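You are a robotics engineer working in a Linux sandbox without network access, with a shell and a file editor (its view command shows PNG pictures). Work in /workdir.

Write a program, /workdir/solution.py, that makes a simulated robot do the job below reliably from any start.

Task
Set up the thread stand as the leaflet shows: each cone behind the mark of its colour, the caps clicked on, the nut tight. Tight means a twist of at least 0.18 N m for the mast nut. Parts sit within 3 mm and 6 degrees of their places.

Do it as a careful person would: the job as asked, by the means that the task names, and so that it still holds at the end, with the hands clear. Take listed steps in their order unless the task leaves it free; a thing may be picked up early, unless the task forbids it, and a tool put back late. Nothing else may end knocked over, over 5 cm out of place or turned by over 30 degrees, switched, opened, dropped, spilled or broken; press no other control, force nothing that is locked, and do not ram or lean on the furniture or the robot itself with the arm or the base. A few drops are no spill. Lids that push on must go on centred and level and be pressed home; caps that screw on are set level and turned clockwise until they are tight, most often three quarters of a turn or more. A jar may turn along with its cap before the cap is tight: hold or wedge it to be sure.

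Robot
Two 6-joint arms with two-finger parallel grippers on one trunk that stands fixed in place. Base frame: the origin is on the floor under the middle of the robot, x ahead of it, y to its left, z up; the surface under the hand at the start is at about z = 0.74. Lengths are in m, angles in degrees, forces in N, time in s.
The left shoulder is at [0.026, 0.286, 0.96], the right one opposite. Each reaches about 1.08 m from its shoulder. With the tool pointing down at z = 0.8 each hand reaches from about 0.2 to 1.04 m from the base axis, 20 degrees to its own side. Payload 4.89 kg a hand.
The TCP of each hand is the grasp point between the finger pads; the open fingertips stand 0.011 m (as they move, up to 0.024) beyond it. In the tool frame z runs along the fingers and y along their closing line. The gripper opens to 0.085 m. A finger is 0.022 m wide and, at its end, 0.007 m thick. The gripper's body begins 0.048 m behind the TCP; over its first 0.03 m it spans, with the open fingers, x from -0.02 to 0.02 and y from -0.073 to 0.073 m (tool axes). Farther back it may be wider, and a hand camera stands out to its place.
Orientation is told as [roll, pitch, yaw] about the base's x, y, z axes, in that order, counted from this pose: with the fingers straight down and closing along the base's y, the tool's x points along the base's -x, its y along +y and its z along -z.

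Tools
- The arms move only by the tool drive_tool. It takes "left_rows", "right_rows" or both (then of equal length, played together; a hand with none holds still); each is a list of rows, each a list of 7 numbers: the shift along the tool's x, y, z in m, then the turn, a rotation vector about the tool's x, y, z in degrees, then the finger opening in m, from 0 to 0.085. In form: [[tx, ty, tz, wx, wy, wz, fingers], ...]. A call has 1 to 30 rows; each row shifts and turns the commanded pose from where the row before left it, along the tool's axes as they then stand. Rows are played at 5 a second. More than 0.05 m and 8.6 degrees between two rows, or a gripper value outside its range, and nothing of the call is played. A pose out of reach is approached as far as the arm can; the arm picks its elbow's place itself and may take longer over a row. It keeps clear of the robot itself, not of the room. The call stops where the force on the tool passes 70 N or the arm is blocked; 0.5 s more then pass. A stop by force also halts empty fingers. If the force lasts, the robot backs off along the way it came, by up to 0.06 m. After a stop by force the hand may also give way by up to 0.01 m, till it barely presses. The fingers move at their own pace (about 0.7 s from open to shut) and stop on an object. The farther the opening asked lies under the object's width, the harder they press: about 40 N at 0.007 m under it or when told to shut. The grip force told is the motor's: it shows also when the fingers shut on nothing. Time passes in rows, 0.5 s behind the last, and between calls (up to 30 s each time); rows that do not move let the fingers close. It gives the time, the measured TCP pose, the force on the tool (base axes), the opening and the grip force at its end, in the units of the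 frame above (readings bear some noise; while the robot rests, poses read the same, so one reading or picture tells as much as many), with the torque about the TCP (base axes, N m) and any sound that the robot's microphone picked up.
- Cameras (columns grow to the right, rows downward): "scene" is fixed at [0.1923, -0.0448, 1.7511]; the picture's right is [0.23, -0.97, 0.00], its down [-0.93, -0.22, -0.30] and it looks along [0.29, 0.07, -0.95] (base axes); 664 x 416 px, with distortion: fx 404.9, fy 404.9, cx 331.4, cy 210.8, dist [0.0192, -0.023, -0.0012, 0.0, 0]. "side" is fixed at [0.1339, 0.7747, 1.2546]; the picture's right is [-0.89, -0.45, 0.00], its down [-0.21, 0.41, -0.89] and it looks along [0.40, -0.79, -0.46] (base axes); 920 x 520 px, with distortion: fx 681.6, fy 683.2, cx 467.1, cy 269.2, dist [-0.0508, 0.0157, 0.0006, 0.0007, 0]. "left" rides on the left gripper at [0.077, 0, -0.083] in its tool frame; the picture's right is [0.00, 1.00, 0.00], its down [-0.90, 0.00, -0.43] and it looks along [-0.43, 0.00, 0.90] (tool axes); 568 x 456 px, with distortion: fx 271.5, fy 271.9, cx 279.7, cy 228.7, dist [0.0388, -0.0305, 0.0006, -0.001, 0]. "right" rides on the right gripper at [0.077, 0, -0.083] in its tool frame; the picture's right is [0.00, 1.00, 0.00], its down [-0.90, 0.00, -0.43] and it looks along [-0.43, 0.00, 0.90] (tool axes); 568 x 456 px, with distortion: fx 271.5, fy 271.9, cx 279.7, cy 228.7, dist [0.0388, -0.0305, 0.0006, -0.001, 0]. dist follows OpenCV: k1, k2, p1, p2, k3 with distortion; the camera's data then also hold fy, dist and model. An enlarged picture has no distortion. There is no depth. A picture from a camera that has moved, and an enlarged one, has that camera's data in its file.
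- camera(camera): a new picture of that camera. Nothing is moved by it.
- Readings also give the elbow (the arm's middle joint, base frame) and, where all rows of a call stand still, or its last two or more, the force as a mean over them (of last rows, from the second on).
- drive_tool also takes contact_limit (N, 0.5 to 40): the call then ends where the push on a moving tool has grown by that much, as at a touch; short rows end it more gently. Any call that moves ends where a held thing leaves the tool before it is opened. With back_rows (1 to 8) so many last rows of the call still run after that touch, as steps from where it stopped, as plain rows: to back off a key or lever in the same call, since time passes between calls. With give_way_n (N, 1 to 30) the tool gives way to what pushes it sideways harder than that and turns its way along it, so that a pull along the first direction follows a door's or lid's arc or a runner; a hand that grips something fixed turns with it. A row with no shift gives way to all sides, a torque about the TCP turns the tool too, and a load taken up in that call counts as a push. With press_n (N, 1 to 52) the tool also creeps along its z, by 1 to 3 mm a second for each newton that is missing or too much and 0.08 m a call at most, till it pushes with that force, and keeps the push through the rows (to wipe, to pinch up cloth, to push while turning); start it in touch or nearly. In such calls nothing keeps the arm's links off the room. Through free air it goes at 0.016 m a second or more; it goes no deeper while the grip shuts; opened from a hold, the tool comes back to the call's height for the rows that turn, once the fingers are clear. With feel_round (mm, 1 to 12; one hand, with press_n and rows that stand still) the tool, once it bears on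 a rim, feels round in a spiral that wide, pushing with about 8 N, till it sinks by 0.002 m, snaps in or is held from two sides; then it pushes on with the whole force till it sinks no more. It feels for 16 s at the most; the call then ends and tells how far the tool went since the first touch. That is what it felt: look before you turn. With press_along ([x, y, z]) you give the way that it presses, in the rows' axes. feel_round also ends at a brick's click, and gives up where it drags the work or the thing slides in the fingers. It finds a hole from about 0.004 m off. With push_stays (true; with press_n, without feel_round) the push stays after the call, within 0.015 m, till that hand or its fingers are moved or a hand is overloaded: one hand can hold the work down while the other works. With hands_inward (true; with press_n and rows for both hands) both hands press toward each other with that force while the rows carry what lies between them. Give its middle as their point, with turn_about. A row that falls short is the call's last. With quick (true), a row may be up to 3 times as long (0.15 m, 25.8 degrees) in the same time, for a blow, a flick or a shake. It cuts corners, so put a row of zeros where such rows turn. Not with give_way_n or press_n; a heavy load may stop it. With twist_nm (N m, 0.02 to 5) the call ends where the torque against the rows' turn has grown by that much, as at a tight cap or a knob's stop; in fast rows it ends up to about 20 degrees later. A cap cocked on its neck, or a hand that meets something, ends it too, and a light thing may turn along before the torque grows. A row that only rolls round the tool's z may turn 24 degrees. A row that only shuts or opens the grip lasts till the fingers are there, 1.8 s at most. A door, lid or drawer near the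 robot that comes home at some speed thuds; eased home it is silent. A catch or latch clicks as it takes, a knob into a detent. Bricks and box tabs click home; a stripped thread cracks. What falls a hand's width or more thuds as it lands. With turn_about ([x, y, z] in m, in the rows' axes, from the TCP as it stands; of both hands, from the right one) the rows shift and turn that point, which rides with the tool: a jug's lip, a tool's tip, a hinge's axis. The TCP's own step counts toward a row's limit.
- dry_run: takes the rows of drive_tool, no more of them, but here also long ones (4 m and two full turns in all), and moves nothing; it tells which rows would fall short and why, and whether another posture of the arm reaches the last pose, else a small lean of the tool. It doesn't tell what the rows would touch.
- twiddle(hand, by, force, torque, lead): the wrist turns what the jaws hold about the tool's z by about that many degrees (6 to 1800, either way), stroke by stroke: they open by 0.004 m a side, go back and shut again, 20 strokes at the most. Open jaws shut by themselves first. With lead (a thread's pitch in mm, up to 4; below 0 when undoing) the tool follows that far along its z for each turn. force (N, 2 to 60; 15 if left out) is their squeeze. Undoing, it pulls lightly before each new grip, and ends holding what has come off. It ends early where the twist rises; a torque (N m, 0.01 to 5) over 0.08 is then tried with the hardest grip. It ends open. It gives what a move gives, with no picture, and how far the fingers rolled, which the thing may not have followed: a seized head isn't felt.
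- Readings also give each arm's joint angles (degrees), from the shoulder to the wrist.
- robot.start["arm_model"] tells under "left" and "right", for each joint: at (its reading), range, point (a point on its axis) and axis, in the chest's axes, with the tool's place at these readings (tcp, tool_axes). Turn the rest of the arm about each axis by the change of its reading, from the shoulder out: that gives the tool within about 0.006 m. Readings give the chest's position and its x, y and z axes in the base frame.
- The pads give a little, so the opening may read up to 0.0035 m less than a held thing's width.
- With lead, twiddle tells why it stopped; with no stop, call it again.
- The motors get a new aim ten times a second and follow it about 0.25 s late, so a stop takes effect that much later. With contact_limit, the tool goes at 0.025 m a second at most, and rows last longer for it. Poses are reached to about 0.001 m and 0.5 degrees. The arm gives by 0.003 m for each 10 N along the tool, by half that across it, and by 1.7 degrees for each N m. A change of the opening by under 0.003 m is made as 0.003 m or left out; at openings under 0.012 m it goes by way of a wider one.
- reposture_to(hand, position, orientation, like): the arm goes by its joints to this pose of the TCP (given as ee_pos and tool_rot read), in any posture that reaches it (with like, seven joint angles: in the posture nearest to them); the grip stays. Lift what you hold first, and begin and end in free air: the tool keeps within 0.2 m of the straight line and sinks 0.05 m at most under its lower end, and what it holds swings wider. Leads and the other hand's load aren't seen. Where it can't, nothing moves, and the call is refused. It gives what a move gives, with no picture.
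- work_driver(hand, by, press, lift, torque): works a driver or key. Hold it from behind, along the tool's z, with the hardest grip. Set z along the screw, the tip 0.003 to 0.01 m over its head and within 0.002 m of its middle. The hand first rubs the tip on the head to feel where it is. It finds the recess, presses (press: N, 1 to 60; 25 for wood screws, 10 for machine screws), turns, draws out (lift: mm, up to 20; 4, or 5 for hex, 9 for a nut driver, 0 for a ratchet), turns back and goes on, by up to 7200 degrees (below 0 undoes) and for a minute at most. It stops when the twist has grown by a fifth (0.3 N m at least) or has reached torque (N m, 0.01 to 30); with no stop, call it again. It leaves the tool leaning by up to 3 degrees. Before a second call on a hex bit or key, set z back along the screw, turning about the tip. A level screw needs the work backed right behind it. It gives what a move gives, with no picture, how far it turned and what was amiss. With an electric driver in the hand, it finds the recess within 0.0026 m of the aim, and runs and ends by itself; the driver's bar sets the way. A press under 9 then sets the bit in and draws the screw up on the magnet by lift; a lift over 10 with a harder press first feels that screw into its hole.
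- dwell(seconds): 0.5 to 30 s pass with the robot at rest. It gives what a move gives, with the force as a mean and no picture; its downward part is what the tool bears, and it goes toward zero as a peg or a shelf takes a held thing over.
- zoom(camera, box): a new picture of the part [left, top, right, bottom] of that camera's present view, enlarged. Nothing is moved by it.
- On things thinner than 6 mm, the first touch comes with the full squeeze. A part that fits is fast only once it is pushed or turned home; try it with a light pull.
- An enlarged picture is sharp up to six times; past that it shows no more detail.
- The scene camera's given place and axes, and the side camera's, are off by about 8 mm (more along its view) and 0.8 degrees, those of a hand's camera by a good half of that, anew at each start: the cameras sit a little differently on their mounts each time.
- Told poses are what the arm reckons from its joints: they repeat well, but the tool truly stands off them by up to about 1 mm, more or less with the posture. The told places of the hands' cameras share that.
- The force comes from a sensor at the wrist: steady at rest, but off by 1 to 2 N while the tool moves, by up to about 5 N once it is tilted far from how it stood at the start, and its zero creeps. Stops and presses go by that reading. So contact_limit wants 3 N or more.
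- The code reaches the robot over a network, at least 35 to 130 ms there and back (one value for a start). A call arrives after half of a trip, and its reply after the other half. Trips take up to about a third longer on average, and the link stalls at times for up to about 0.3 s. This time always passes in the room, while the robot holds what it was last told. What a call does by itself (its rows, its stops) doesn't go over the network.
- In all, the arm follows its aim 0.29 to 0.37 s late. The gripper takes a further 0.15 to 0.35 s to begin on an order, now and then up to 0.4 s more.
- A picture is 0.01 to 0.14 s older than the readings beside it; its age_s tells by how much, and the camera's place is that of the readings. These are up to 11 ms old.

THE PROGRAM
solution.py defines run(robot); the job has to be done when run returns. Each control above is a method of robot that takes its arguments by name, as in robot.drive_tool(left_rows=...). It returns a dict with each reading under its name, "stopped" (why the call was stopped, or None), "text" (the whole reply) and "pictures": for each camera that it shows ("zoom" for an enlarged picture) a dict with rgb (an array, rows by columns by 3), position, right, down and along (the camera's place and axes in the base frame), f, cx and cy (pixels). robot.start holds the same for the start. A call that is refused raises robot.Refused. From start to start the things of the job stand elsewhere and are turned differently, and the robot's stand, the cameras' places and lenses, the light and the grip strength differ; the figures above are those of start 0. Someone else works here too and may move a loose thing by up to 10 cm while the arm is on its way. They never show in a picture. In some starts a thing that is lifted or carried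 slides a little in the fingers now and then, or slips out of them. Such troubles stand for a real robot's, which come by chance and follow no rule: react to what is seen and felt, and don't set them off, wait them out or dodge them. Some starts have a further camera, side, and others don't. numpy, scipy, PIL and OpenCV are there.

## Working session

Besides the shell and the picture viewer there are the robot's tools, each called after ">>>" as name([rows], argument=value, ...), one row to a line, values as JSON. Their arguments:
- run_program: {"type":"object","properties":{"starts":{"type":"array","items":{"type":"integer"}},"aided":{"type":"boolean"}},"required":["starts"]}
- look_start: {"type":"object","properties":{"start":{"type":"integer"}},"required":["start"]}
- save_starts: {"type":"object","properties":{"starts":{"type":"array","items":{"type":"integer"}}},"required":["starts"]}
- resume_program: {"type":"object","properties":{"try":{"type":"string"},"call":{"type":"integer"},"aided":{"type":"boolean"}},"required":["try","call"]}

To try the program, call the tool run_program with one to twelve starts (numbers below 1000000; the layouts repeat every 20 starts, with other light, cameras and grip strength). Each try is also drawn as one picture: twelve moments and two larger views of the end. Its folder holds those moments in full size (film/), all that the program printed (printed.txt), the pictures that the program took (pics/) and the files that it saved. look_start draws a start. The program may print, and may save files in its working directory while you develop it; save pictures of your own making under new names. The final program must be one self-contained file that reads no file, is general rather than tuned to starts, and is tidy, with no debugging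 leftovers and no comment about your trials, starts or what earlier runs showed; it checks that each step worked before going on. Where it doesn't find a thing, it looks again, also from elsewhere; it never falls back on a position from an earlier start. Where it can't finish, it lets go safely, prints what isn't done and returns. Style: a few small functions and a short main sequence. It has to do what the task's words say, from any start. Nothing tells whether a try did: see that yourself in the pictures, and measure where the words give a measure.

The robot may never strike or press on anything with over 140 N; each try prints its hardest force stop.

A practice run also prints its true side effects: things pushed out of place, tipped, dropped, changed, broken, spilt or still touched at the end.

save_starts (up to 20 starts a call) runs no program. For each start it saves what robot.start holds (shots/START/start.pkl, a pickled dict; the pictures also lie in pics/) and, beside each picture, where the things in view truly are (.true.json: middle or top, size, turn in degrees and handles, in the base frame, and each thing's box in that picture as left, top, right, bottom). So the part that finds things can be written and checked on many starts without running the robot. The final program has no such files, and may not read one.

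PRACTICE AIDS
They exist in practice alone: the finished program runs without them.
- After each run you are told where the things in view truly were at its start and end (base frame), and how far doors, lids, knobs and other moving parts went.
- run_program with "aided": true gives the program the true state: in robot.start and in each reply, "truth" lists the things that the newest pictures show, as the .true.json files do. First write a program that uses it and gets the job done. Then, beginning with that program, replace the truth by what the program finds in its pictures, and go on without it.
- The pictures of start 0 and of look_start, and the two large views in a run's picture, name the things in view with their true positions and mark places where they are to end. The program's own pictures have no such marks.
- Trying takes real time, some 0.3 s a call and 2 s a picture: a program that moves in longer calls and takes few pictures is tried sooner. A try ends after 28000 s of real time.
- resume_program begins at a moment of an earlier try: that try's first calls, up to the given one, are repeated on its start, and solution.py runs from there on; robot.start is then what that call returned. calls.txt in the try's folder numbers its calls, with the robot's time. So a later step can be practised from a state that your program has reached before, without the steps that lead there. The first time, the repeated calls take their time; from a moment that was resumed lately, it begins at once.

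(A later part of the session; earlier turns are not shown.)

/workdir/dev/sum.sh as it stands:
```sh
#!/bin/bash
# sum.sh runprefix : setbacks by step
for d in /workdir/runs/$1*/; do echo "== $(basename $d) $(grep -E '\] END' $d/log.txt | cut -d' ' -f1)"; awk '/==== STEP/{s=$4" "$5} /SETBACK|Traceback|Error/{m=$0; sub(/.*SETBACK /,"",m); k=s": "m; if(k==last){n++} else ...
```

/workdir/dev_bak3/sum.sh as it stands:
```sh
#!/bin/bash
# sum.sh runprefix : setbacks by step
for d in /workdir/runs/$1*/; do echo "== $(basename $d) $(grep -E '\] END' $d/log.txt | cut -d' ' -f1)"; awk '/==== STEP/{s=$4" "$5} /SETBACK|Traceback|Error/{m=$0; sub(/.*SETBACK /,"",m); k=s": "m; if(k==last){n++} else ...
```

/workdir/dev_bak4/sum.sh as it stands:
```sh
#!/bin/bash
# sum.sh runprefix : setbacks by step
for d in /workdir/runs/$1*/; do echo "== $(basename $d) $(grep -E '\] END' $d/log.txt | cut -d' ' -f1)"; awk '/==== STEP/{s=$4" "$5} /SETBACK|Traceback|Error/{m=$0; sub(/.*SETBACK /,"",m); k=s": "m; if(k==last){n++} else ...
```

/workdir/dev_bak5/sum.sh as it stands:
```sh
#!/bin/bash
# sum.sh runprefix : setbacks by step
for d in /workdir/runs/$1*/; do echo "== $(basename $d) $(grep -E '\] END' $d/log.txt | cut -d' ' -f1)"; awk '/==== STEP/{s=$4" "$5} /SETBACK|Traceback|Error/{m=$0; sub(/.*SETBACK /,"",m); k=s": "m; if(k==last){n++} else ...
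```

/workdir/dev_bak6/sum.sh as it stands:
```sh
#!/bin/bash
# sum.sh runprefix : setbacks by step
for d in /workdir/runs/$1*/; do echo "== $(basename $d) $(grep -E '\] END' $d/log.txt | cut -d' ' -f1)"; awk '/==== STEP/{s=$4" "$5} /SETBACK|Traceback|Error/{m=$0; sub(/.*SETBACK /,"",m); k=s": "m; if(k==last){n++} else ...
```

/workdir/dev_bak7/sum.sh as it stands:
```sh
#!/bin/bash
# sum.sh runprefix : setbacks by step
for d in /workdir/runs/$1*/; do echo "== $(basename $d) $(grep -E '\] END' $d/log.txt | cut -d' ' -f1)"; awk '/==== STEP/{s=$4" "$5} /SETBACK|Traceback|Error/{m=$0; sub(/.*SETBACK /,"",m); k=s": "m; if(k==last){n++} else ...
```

>>> run_program(starts=[187,110,133,107,127,114], aided=true)

```text
start 187: the program ran to its end; ended at 720 s after 379 calls; force stops 0; side effects: none; picture: runs/048_start187/film.png
truly, at the start (base frame, m): thread stand base middle [0.582, -0.058, 0.801], turned -90.0 degrees; cone cushion middle [0.45, -0.077, 0.744], turned 4.0 degrees; cone holder middle [0.542, 0.401, 0.758], turned 129.0 degrees; thread cone middle [0.694, 0.13, 0.782], turned -107.0 degrees; cone cushion middle [0.707, -0.067, 0.744], turned -60.0 degrees; cone holder middle [0.43, 0.031, 0.758], turned 21.0 degrees; thread cone middle [0.599, 0.164, 0.782], turned -117.0 degrees; cone cushion middle [0.386, -0.382, 0.744], turned 108.0 degrees; cone holder middle [0.474, 0.156, 0.758], turned -164.0 degrees; thread cone middle [0.72, 0.272, 0.782], turned -91.0 degrees; cone cushion middle [0.46, -0.167, 0.744], turned -87.0 degrees; cone holder middle [0.44, 0.284, 0.758], turned -137.0 degrees; thread cone middle [0.593, 0.287, 0.782], turned -94.0 degrees; mast foot middle [0.615, -0.285, 0.795], turned -96.0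 degrees; mast rod middle [0.609, -0.345, 0.802], turned -96.0 degrees; thread guide bar middle [0.358, -0.061, 0.745], turned -85.0 degrees
truly, at the end (base frame, m): thread stand base middle [0.582, -0.058, 0.801], turned -90.0 degrees; cone cushion middle [0.591, -0.18, 0.758], turned -18.0 degrees; cone holder middle [0.542, 0.401, 0.758], turned 129.0 degrees; thread cone middle [0.694, 0.13, 0.782], turned -107.0 degrees; cone cushion middle [0.59, -0.006, 0.758], turned 119.0 degrees; cone holder middle [0.43, 0.031, 0.758], turned 21.0 degrees; thread cone middle [0.599, 0.164, 0.782], turned -117.0 degrees; cone cushion middle [0.591, -0.11, 0.758], turned 1.0 degrees; cone holder middle [0.474, 0.156, 0.758], turned -164.0 degrees; thread cone middle [0.72, 0.272, 0.782], turned -91.0 degrees; cone cushion middle [0.59, 0.063, 0.758], turned -164.0 degrees; cone holder middle [0.44, 0.284, 0.758], turned -137.0 degrees; thread cone middle [0.593, 0.287, 0.782], turned -94.0 degrees; mast foot middle [0.615, -0.285, 0.795], turned -96.0 degrees; mast rod middle [0.609, -0.345, 0.802], turned -96.0 degrees; thread guide bar middle [0.358, -0.061, 0.745], turned -85.0 degrees

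start 110: the program ran to its end; ended at 639 s after 349 calls; force stops 0; side effects: none; picture: runs/048_start110/film.png
truly, at the start (base frame, m): thread stand base middle [0.478, 0.01, 0.801], turned 174.0 degrees; cone cushion middle [0.389, 0.189, 0.744], turned -171.0 degrees; cone holder middle [0.398, 0.114, 0.758], turned 143.0 degrees; thread cone middle [0.662, 0.192, 0.782], turned -86.0 degrees; cone cushion middle [0.599, -0.167, 0.744], turned -90.0 degrees; cone holder middle [0.382, 0.361, 0.758], turned -42.0 degrees; thread cone middle [0.553, 0.134, 0.782], turned -94.0 degrees; cone cushion middle [0.425, -0.131, 0.744], turned -85.0 degrees; cone holder middle [0.722, 0.365, 0.758], turned 174.0 degrees; thread cone middle [0.639, 0.279, 0.782], turned -106.0 degrees; cone cushion middle [0.628, -0.394, 0.744], turned -87.0 degrees; cone holder middle [0.66, 0.108, 0.758], turned -13.0 degrees; thread cone middle [0.556, 0.311, 0.782], turned -111.0 degrees; mast foot middle [0.554, -0.258, 0.795], turned -88.0 degrees; mast rod middle [0.556, -0.318, 0.802], turned -88.0 degrees; thread guide bar middle [0.328, -0.237, 0.745], turned -99.0 degrees
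truly, at the end (base frame, m): thread stand base middle [0.478, 0.01, 0.801], turned 174.0 degrees; cone cushion middle [0.53, -0.004, 0.758], turned 13.0 degrees; cone holder middle [0.398, 0.114, 0.758], turned 143.0 degrees; thread cone middle [0.662, 0.192, 0.782], turned -86.0 degrees; cone cushion middle [0.599, -0.012, 0.758], turned 65.0 degrees; cone holder middle [0.382, 0.361, 0.758], turned -42.0 degrees; thread cone middle [0.553, 0.134, 0.782], turned -94.0 degrees; cone cushion middle [0.426, 0.007, 0.758], turned -176.0 degrees; cone holder middle [0.722, 0.365, 0.758], turned 174.0 degrees; thread cone middle [0.639, 0.279, 0.782], turned -106.0 degrees; cone cushion middle [0.356, 0.015, 0.758], turned 152.0 degrees; cone holder middle [0.66, 0.108, 0.758], turned -13.0 degrees; thread cone middle [0.556, 0.311, 0.782], turned -111.0 degrees; mast foot middle [0.554, -0.258, 0.795], turned -88.0 degrees; mast rod middle [0.556, -0.318, 0.802], turned -88.0 degrees; thread guide bar middle [0.328, -0.237, 0.745], turned -99.0 degrees

start 133: the program ran to its end; ended at 704 s after 379 calls; force stops 0; side effects: none; picture: runs/048_start133/film.png
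truly, at the start (base frame, m): thread stand base middle [0.671, 0.012, 0.801], turned -88.0 degrees; cone cushion middle [0.571, 0.121, 0.744], turned 162.0 degrees; cone holder middle [0.565, 0.226, 0.758], turned -170.0 degrees; thread cone middle [0.767, 0.227, 0.782], turned -88.0 degrees; cone cushion middle [0.483, 0.224, 0.744], turned -39.0 degrees; cone holder middle [0.685, 0.404, 0.758], turned -153.0 degrees; thread cone middle [0.634, 0.221, 0.782], turned 164.0 degrees; cone cushion middle [0.765, -0.017, 0.744], turned -86.0 degrees; cone holder middle [0.781, 0.138, 0.758], turned 131.0 degrees; thread cone middle [0.768, 0.32, 0.782], turned -85.0 degrees; cone cushion middle [0.492, -0.203, 0.744], turned -3.0 degrees; cone holder middle [0.512, 0.358, 0.758], turned -179.0 degrees; thread cone middle [0.651, 0.333, 0.782], turned -100.0 degrees; mast foot middle [0.711, -0.195, 0.795], turned -94.0 degrees; mast rod middle [0.707, -0.255, 0.802], turned -94.0 degrees; thread guide bar middle [0.476, -0.007, 0.745], turned 106.0 degrees
truly, at the end (base frame, m): thread stand base middle [0.671, 0.012, 0.801], turned -88.0 degrees; cone cushion middle [0.675, 0.134, 0.758], turned 93.0 degrees; cone holder middle [0.565, 0.226, 0.758], turned -170.0 degrees; thread cone middle [0.767, 0.227, 0.782], turned -88.0 degrees; cone cushion middle [0.678, 0.064, 0.758], turned 103.0 degrees; cone holder middle [0.685, 0.404, 0.758], turned -153.0 degrees; thread cone middle [0.634, 0.221, 0.782], turned 164.0 degrees; cone cushion middle [0.683, -0.11, 0.758], turned 54.0 degrees; cone holder middle [0.781, 0.138, 0.758], turned 131.0 degrees; thread cone middle [0.768, 0.32, 0.782], turned -85.0 degrees; cone cushion middle [0.68, -0.04, 0.758],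 turned 167.0 degrees; cone holder middle [0.512, 0.358, 0.758], turned -179.0 degrees; thread cone middle [0.651, 0.333, 0.782], turned -100.0 degrees; mast foot middle [0.711, -0.195, 0.795], turned -94.0 degrees; mast rod middle [0.707, -0.255, 0.802], turned -94.0 degrees; thread guide bar middle [0.476, -0.007, 0.745], turned 106.0 degrees

start 107: the program ran to its end; ended at 1727 s after 899 calls; force stops 0; side effects: none; picture: runs/048_start107/film.png
truly, at the start (base frame, m): thread stand base middle [0.582, -0.059, 0.801], turned -90.0 degrees; cone cushion middle [0.45, -0.077, 0.744], turned 4.0 degrees; cone holder middle [0.543, 0.401, 0.758], turned 129.0 degrees; thread cone middle [0.694, 0.13, 0.782], turned -107.0 degrees; cone cushion middle [0.707, -0.067, 0.744], turned -60.0 degrees; cone holder middle [0.43, 0.031, 0.758], turned 21.0 degrees; thread cone middle [0.6, 0.164, 0.782], turned -117.0 degrees; cone cushion middle [0.386, -0.382, 0.744], turned 108.0 degrees; cone holder middle [0.474, 0.156, 0.758], turned -164.0 degrees; thread cone middle [0.72, 0.272, 0.782], turned -91.0 degrees; cone cushion middle [0.46, -0.167, 0.744], turned -87.0 degrees; cone holder middle [0.44, 0.284, 0.758], turned -137.0 degrees; thread cone middle [0.593, 0.287, 0.782], turned -94.0 degrees; mast foot middle [0.615, -0.285, 0.795], turned -96.0 degrees; mast rod middle [0.609, -0.345, 0.802], turned -96.0 degrees; thread guide bar middle [0.358, -0.061, 0.745], turned -85.0 degrees
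truly, at the end (base frame, m): thread stand base middle [0.582, -0.059, 0.801], turned -90.0 degrees; cone cushion middle [0.59, -0.007, 0.758], turned -90.0 degrees; cone holder middle [0.543, 0.401, 0.758], turned 129.0 degrees; thread cone middle [0.694, 0.13, 0.782], turned -107.0 degrees; cone cushion middle [0.591, -0.181, 0.758], turned 76.0 degrees; cone holder middle [0.43, 0.031, 0.758], turned 21.0 degrees; thread cone middle [0.6, 0.164, 0.782], turned -117.0 degrees; cone cushion middle [0.591, -0.111, 0.758], turned 110.0 degrees; cone holder middle [0.474, 0.156, 0.758], turned -164.0 degrees; thread cone middle [0.72, 0.272, 0.782], turned -91.0 degrees; cone cushion middle [0.589, 0.064, 0.758], turned 22.0 degrees; cone holder middle [0.44, 0.284, 0.758], turned -137.0 degrees; thread cone middle [0.593, 0.287, 0.782], turned -94.0 degrees; mast foot middle [0.615, -0.285, 0.795], turned -96.0 degrees; mast rod middle [0.609, -0.345, 0.802], turned -96.0 degrees; thread guide bar middle [0.358, -0.061, 0.745], turned -85.0 degrees

start 127: the program ran to its end; ended at 657 s after 356 calls; force stops 0; side effects: none; picture: runs/048_start127/film.png
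truly, at the start (base frame, m): thread stand base middle [0.582, -0.058, 0.801], turned -90.0 degrees; cone cushion middle [0.45, -0.077, 0.744], turned 4.0 degrees; cone holder middle [0.542, 0.401, 0.758], turned 129.0 degrees; thread cone middle [0.694, 0.13, 0.782], turned -107.0 degrees; cone cushion middle [0.707, -0.067, 0.744], turned -60.0 degrees; cone holder middle [0.43, 0.031, 0.758], turned 21.0 degrees; thread cone middle [0.599, 0.164, 0.782], turned -117.0 degrees; cone cushion middle [0.386, -0.382, 0.744], turned 108.0 degrees; cone holder middle [0.474, 0.156, 0.758], turned -164.0 degrees; thread cone middle [0.72, 0.272, 0.782], turned -91.0 degrees; cone cushion middle [0.46, -0.167, 0.744], turned -87.0 degrees; cone holder middle [0.44, 0.284, 0.758], turned -137.0 degrees; thread cone middle [0.593, 0.287, 0.782], turned -94.0 degrees; mast foot middle [0.615, -0.285, 0.795], turned -96.0 degrees; mast rod middle [0.609, -0.345, 0.802], turned -96.0 degrees; thread guide bar middle [0.358, -0.061, 0.745], turned -85.0 degrees
truly, at the end (base frame, m): thread stand base middle [0.582, -0.058, 0.801], turned -90.0 degrees; cone cushion middle [0.591, -0.11, 0.758], turned 30.0 degrees; cone holder middle [0.542, 0.401, 0.758], turned 129.0 degrees; thread cone middle [0.694, 0.13, 0.782], turned -107.0 degrees; cone cushion middle [0.591, -0.18, 0.758], turned 59.0 degrees; cone holder middle [0.43, 0.031, 0.758], turned 21.0 degrees; thread cone middle [0.599, 0.164, 0.782], turned -117.0 degrees; cone cushion middle [0.59, -0.006, 0.758], turned 11.0 degrees; cone holder middle [0.474, 0.156, 0.758], turned -164.0 degrees; thread cone middle [0.72, 0.272, 0.782], turned -91.0 degrees; cone cushion middle [0.589, 0.063, 0.758], turned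 -163.0 degrees; cone holder middle [0.44, 0.284, 0.758], turned -137.0 degrees; thread cone middle [0.593, 0.287, 0.782], turned -94.0 degrees; mast foot middle [0.615, -0.285, 0.795], turned -96.0 degrees; mast rod middle [0.609, -0.345, 0.802], turned -96.0 degrees; thread guide bar middle [0.358, -0.061, 0.745], turned -85.0 degrees

start 114: the program ran to its end; ended at 1537 s after 803 calls; force stops 0; side effects: none; picture: runs/048_start114/film.png
truly, at the start (base frame, m): thread stand base middle [0.574, 0.009, 0.801], turned -87.0 degrees; cone cushion middle [0.429, 0.226, 0.744], turned -128.0 degrees; cone holder middle [0.436, 0.367, 0.758], turned -14.0 degrees; thread cone middle [0.735, 0.243, 0.782], turned -170.0 degrees; cone cushion middle [0.468, 0.087, 0.744], turned 112.0 degrees; cone holder middle [0.421, 0.303, 0.758], turned -99.0 degrees; thread cone middle [0.687, 0.156, 0.782], turned 152.0 degrees; cone cushion middle [0.687, -0.082, 0.744], turned 7.0 degrees; cone holder middle [0.457, -0.096, 0.758], turned 104.0 degrees; thread cone middle [0.54, 0.231, 0.782], turned -77.0 degrees; cone cushion middle [0.786, -0.353, 0.744], turned -127.0 degrees; cone holder middle [0.845, 0.384, 0.758], turned -12.0 degrees; thread cone middle [0.634, 0.264, 0.782], turned -95.0 degrees; mast foot middle [0.609, -0.213, 0.795], turned -83.0 degrees; mast rod middle [0.617, -0.272, 0.802], turned -83.0 degrees; thread guide bar middle [0.405, 0.02, 0.745], turned -90.0 degrees
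truly, at the end (base frame, m): thread stand base middle [0.574, 0.009, 0.801], turned -87.0 degrees; cone cushion middle [0.577, 0.131, 0.758], turned 13.0 degrees; cone holder middle [0.436, 0.367, 0.758], turned -14.0 degrees; thread cone middle [0.735, 0.243, 0.782], turned -170.0 degrees; cone cushion middle [0.58, 0.062, 0.758], turned 19.0 degrees; cone holder middle [0.421, 0.303, 0.758], turned -99.0 degrees; thread cone middle [0.687, 0.156, 0.782], turned 152.0 degrees; cone cushion middle [0.588, -0.112, 0.758], turned 19.0 degrees; cone holder middle [0.457, -0.096, 0.758], turned 104.0 degrees; thread cone middle [0.54, 0.231, 0.782], turned -77.0 degrees; cone cushion middle [0.584, -0.042, 0.758], turned -10.0 degrees; cone holder middle [0.845, 0.384, 0.758], turned -12.0 degrees; thread cone middle [0.634, 0.264, 0.782], turned -95.0 degrees; mast foot middle [0.609, -0.213, 0.795], turned -83.0 degrees; mast rod middle [0.617, -0.272, 0.802], turned -83.0 degrees; thread guide bar middle [0.405, 0.02, 0.745], turned -90.0 degrees
```

```bash
cd /workdir; N=22 dev/sum.sh 048; for s in 187 107 114; do echo "--- $s"; grep -h "DROP\|measured\|SETBACK\|STEP\|put_down" runs/048_start$s/log.txt | sed "s/loose:.*//; s/'name': //; s/'size.*'tilt'/tilt/; s/'foot.*//; s/TRUE {'cone //" | cut -c1-150 | awk '/measured/{if($0 ~ /tilt 0.0/ && $0 ~ /tilt: 0,/) next} {print}' | grep -v "STEP.*try [1-9]" | head -48; done
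```

```text
== 048_start107 [899|1470s]
  [152|288s] 1 cushion: no cushion where it seemed to be x4
  [335|635s] 2 cushion: no cushion where it seemed to be x2
  [518|916s] 3 cushion: no cushion where it seemed to be x11
== 048_start110 [349|619s]
  [244|461s] 3 cushion: the cushion has been moved
== 048_start114 [803|1356s]
  [154|293s] 1 cushion: no cushion where it seemed to be x4
  [301|611s] 2 cushion: no cushion where it seemed to be x10
  [714|1227s] 3 cushion: no cushion was found
== 048_start127 [356|646s]
  [117|209s] 1 cushion: no cushion where it seemed to be
== 048_start133 [379|687s]
  [212|418s] 2 cushion: no cushion where it seemed to be
  [331|619s] 3 cushion: the cushion left the fingers
== 048_start187 [379|694s]
  [54|91s] 0 cushion: no cushion where it seemed to be
  [349|647s] 3 cushion: the cushion has turned in the fingers
--- 187
[48|80s] ==== STEP 0 cushion try 0 
[54|91s] SETBACK no cushion where it seemed to be
[93|182s] DROP cushion (-101.1,14.1,136.5|[-0.3  0.3  0.1])
[125|250s] measured cushion 19 hub [610.9  19.  759.3] tilt 0.0 head 161.5 cushion', 'centre': [0.611, 0.02, 0.758], tilt: 180, 
[128|255s] measured cushion 1 hub [611.2  18.7 759.4] tilt 0.0 head 161.2 cushion', 'centre': [0.611, 0.02, 0.758], tilt: 180, 
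[141|272s] ==== STEP 1 cushion try 0 
[153|290s] DROP cushion (-27.0,-8.6,135.8|[ 0.2  0.1 -0.2])
[185|367s] measured cushion 23 hub [575.1 -32.7 772.1] tilt 33.0 head 106.3 cushion', 'centre': [0.575, -0.032, 0.772], tilt: 33, 
[188|373s] measured cushion 1 hub [575.4 -32.4 772.2] tilt 32.8 head 106.9 cushion', 'centre': [0.575, -0.032, 0.772], tilt: 33, 
[191|377s] > put_down right  
[221|432s] ==== STEP 2 cushion try 0 
[233|451s] DROP cushion (16.9,7.4,135.7|[ -0.1  -0.2 179.7])
[265|515s] measured cushion 22 hub [573.8 -96.7 779.8] tilt 64.4 head -178.4 cushion', 'centre': [0.574, -0.097, 0.779], tilt: 115, 
[268|519s] measured cushion 1 hub [574.  -96.7 779.8] tilt 64.9 head -178.7 cushion', 'centre': [0.574, -0.097, 0.779], tilt: 115, 
[271|522s] > put_down right  
[282|545s] measured cushion 19 hub [ 439.1 -168.2  745.2] tilt 0.0 head 178.8 cushion', 'centre': [0.439, -0.168, 0.744], tilt: 180, 
[285|549s] measured cushion 2 hub [ 439.4 -168.1  745.2] tilt 0.0 head 153.6 cushion', 'centre': [0.439, -0.168, 0.744], tilt: 180, 
[298|567s] ==== STEP 3 cushion try 0 
[308|582s] DROP cushion (82.1,7.6,135.5|[ -0.   -0.5 179.9])
[340|633s] measured cushion 22 hub [ 592.8 -144.4  765.7] tilt 11.6 head 58.7 cushion', 'centre': [0.593, -0.145, 0.765], tilt: 16, 
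[343|639s] measured cushion 5 hub [ 593.3 -145.5  766.8] tilt 12.7 head -58.9 cushion', 'centre': [0.593, -0.145, 0.765], tilt: 16, 
[349|647s] SETBACK the cushion has turned in the fingers
[351|649s] > put_down right  
--- 107
[48|78s] ==== STEP 0 cushion try 0 
[58|94s] DROP cushion (-90.6,16.1,136.1|[-0.1  0.3 -0.1])
[107|205s] ==== STEP 1 cushion try 0 
[120|222s] DROP cushion (-9.0,13.7,136.3|[0.1 0.2 0.1])
[152|288s] SETBACK no cushion where it seemed to be
[183|364s] SETBACK no cushion where it seemed to be
[215|435s] measured cushion 18 hub [589.1 -50.6 780.6] tilt 37.0 head 114.5 cushion', 'centre': [0.589, -0.05, 0.78], tilt: 0, 
[218|438s] SETBACK no cushion where it seemed to be
[249|505s] measured cushion 18 hub [589.3 -49.5 780.8] tilt 36.8 head -123.0 cushion', 'centre': [0.589, -0.05, 0.78], tilt: 0, 
[252|508s] SETBACK no cushion where it seemed to be
[331|629s] ==== STEP 2 cushion try 0 
[335|635s] SETBACK no cushion where it seemed to be
[373|698s] DROP cushion (25.9,18.2,134.8|[ -0.1  -0.  179.9])
[406|748s] measured cushion 21 hub [588.6 -46.8 775.7] tilt 45.9 head -116.8 cushion', 'centre': [0.588, -0.043, 0.779], tilt: 58, 
[409|751s] SETBACK no cushion where it seemed to be
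[443|801s] measured cushion 23 hub [742.  -54.8 745.1] tilt 0.0 head -166.3 cushion', 'centre': [0.742, -0.055, 0.744], tilt: 180, 
[446|804s] measured cushion 2 hub [742.3 -55.1 745.2] tilt 0.0 head -160.6 cushion', 'centre': [0.742, -0.055, 0.744], tilt: 180, 
[459|822s] ==== STEP 3 cushion try 0 
[462|829s] measured cushion 21 hub [588.7 -43.  779.8] tilt 59.3 head 90.1 cushion', 'centre': [0.589, -0.043, 0.779], tilt: 58, 
[465|833s] measured cushion 2 hub [588.8 -43.5 779.2] tilt 57.7 head 90.6 cushion', 'centre': [0.589, -0.043, 0.779], tilt: 58, 
[468|837s] > put_down right  
[486|869s] DROP cushion (100.7,2.6,135.5|[  0.2   0.2 179.7])
[518|916s] SETBACK no cushion where it seemed to be
[549|961s] SETBACK no cushion where it seemed to be
[581|1006s] SETBACK no cushion where it seemed to be
[612|1052s] SETBACK no cushion where it seemed to be
[643|1100s] SETBACK no cushion where it seemed to be
[674|1139s] measured cushion 1 hub [ 562.  -127.9  776.9] tilt 39.0 head -88.7 cushion', 'centre': [0.564, -0.125, 0.766], tilt: 163, 
[677|1141s] SETBACK no cushion where it seemed to be
[708|1186s] SETBACK no cushion where it seemed to be
[739|1230s] SETBACK no cushion where it seemed to be
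[771|1275s] SETBACK no cushion where it seemed to be
[803|1321s] SETBACK no cushion where it seemed to be
[834|1368s] SETBACK no cushion where it seemed to be
[865|1410s] measured cushion 1 hub [ 562.9 -125.5  769.6] tilt 28.5 head -120.7 cushion', 'centre': [0.564, -0.125, 0.766], tilt: 163, 
[868|1412s] measured cushion 1 hub [ 564.1 -124.3  765.3] tilt 28.0 head -121.1 cushion', 'centre': [0.564, -0.125, 0.766], tilt: 163, 
[871|1417s] > put_down left  
[883|1444s] measured cushion 21 hub [418.8 402.4 745.1] tilt 0.0 head -172.4 cushion', 'centre': [0.419, 0.403, 0.744], tilt: 180, 
[886|1448s] measured cushion 2 hub [419.1 402.6 745.1] tilt 0.0 head 150.7 cushion', 'centre': [0.419, 0.403, 0.744], tilt: 180, 
--- 114
[48|76s] ==== STEP 0 cushion try 0 
[58|93s] DROP cushion (-91.3,0.8,136.0|[-0.2 -0.2 -0.1])
[106|203s] ==== STEP 1 cushion try 0 
[119|220s] DROP cushion (0.8,7.0,136.4|[-0.2 -0.2  0.3])
[151|290s] measured cushion 17 hub [584.4   5.6 772.7] tilt 28.7 head 151.6 cushion', 'centre': [0.582, 0.008, 0.78], tilt: 0, 
[154|293s] SETBACK no cushion where it seemed to be
[185|368s] SETBACK no cushion where it seemed to be
[216|439s] measured cushion 18 hub [584.2   6.  773.1] tilt 25.4 head 175.2 cushion', 'centre': [0.582, 0.008, 0.78], tilt: 0, 
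[219|443s] SETBACK no cushion where it seemed to be
[251|511s] SETBACK no cushion where it seemed to be
[298|598s] ==== STEP 2 cushion try 0 
[301|611s] SETBACK no cushion where it seemed to be
[333|668s] measured cushion 18 hub [582.2   7.  778.8] tilt 35.5 head 133.1 cushion', 'centre': [0.582, 0.008, 0.78], tilt: 0, 
[336|671s] SETBACK no cushion where it seemed to be
[367|721s] SETBACK no cushion where it seemed to be
[406|775s] DROP cushion (21.4,10.1,137.8|[  0.5  -0.  179.8])
[439|823s] SETBACK no cushion where it seemed to be
[471|868s] SETBACK no cushion where it seemed to be
[503|915s] measured cushion 20 hub [586.4 -22.6 777.8] tilt 47.1 head 123.0 cushion', 'centre': [0.586, -0.019, 0.777], tilt: 50, 
[506|918s] SETBACK no cushion where it seemed to be
[539|964s] measured cushion 20 hub [585.5 -19.3 777.4] tilt 46.1 head 119.4 cushion', 'centre': [0.586, -0.019, 0.777], tilt: 50, 
[542|968s] SETBACK no cushion where it seemed to be
[573|1016s] measured cushion 20 hub [585.3 -19.8 779. ] tilt 45.0 head 126.7 cushion', 'centre': [0.586, -0.019, 0.777], tilt: 50, 
[576|1020s] SETBACK no cushion where it seemed to be
[608|1069s] measured cushion 21 hub [584.5 -15.3 781. ] tilt 97.3 head -75.0 cushion', 'centre': [0.586, -0.019, 0.777], tilt: 50, 
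[611|1073s] SETBACK no cushion where it seemed to be
[643|1126s] measured cushion 20 hub [585.7 -17.6 771.7] tilt 32.8 head 146.7 cushion', 'centre': [0.586, -0.019, 0.777], tilt: 50, 
[646|1129s] measured cushion 3 hub [585.6 -19.9 777.8] tilt 51.0 head -86.8 cushion', 'centre': [0.586, -0.019, 0.777], tilt: 50, 
[649|1133s] measured cushion 1 hub [585.9 -19.6 777.9] tilt 49.7 head -87.4 cushion', 'centre': [0.586, -0.019, 0.777], tilt: 50, 
[652|1137s] > put_down left  
[663|1159s] measured cushion 19 hub [714.9 384.6 752.9] tilt 12.0 head -138.6 cushion', 'centre': [0.715, 0.385, 0.753], tilt: 0, 
[666|1162s] SETBACK no cushion where it seemed to be
[698|1204s] measured cushion 19 hub [715.2 384.4 751.6] tilt 13.3 head -128.4 cushion', 'centre': [0.715, 0.385, 0.753], tilt: 0, 
[701|1207s] measured cushion 3 hub [715.1 385.  751.5] tilt 12.0 head -131.7 cushion', 'centre': [0.715, 0.385, 0.753], tilt: 0, 
[714|1227s] ==== STEP 3 cushion try 0 
[714|1227s] SETBACK no cushion was found
[754|1281s] DROP cushion (84.7,7.9,136.9|[   0.4   -0.5 -179.8])
[787|1330s] measured cushion 22 hub [584.9 -76.  765.4] tilt 15.2 head -84.2 cushion', 'centre': [0.585, -0.077, 0.765], tilt: 15, 
[790|1335s] measured cushion 1 hub [585.  -76.  766.1] tilt 15.4 head -84.1 cushion', 'centre': [0.585, -0.077, 0.765], tilt: 15, 
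```

```bash
cd /workdir; python3 - <<'E'
from PIL import Image
n=['107/f152','107/f406','107/f409','107/f518','107/f674','107/f677','114/f439','114/f503','114/f506','114/f539','114/f663','114/f666']
W=Image.new('RGB',(1280,771))
for i,m in enumerate(n): W.paste(Image.open(f'runs/048_start{m}cus.jpg').resize((320,257)),(i%4*320,i//4*257))
W.save('tmp/m.png')
E
for c in 439 503 506; do echo "114 $c: $(grep "^\[$c|.*hyp" runs/048_start114/log.txt | sed 's/.*hyp //; s/ tilt /@/; s/ head /,/' | awk 'NR%2==0' | tr '\n' ' ')"; done; for c in 406 518 549 674; do echo "107 $c: $(grep "^\[$c|.*hyp" runs/048_start107/log.txt | sed 's/.*hyp //; s/ tilt /@/; s/ head /,/' | tr '\n' ' ')"; done; grep "^\[\(518\|549\|674\)|.*fit" runs/048_start107/log.txt | cut -c1-150
```

```text
114 439: 0.48@39,117 0.48@39,117 0.39@32,128 0.39@13,148 0.34@26,-177 0.28@58,122 0.35@15,-155 0.30@13,99 0.35@29,81 0.29@27,-111 0.32@16,-116 0.26@0,174 0.33@42,-177 0.43@44,-98 0.46@72,107 0.42@48,55 0.39@58,172 0.37@62,-115 0.26@92,-48 0.46@91,112 0.33@61,54 0.39@75,175 
114 503: 0.47@29,-162 0.47@29,-162 0.48@44,-127 0.58@36,-100 0.47@16,-142 0.58@32,131 0.35@17,158 0.37@41,170 0.37@16,-82 0.34@13,102 0.43@56,-119 0.45@0,-132 0.32@31,-51 0.80@47,123 0.46@41,-76 0.40@63,176 0.45@55,-71 0.49@74,-126 0.49@57,110 0.30@73,165 
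114 506: 
107 406: 0.32@45,101 0.34@45,100 0.32@45,101 0.34@45,100 0.39@32,-126 0.35@32,-127 0.37@32,97 0.30@31,97 0.32@16,128 0.26@16,128 0.23@32,166 0.25@32,165 0.32@17,-135 0.32@16,-135 0.28@12,66 0.24@12,65 0.44@56,101 0.35@55,101 0.64@46,-117 0.67@46,-117 0.24@16,-79 0.26@15,-79 0.27@0,1 0.22@0,-28 0.25@44,-174 0.26@44,-172 0.29@28,-86 0.25@28,-87 0.42@71,102 0.36@70,102 0.48@60,-124 0.53@59,-124 0.25@59,-176 0.25@59,-176 0.36@41,44 0.33@41,46 0.32@74,-116 0.28@74,-115 0.34@92,100 0.31@92,100 0.31@91,-80 0.31@92,-79 
107 518: 
107 549: 
107 674: 
[518|916s] fit cushion share 0.49 (561.7,-125.0,772.9|[ 29.6  30.5 -86.4]) d (-1.2,0.5,-1.5|[-2.4 -6.7  1.9])
[518|916s] fit cushion share 0.53 (561.6,-125.1,773.0|[ 29.   30.4 -85.9]) d (0.1,-0.1,0.1|[-0.5 -0.4  0.4])
[549|961s] fit cushion share 0.32 (564.9,-115.5,773.3|[ 36.9  31.6 -89.8]) d (-8.5,3.1,-8.4|[ 5.  -1.6 -3.1])
[549|961s] fit cushion share 0.34 (564.9,-115.5,773.4|[ 37.1  31.6 -89.9]) d (-0.2,0.0,0.1|[ 0.1  0.1 -0. ])
[674|1139s] fit cushion share 0.48 (562.0,-125.0,773.1|[ 30.5  31.3 -85.8]) d (-1.3,-0.5,-1.3|[-2.2 -5.5  1.9])
[674|1139s] fit cushion share 0.53 (561.9,-125.1,773.4|[ 29.9  31.  -85.6]) d (-0.0,-0.1,0.3|[-0.2 -0.5  0.2])
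```

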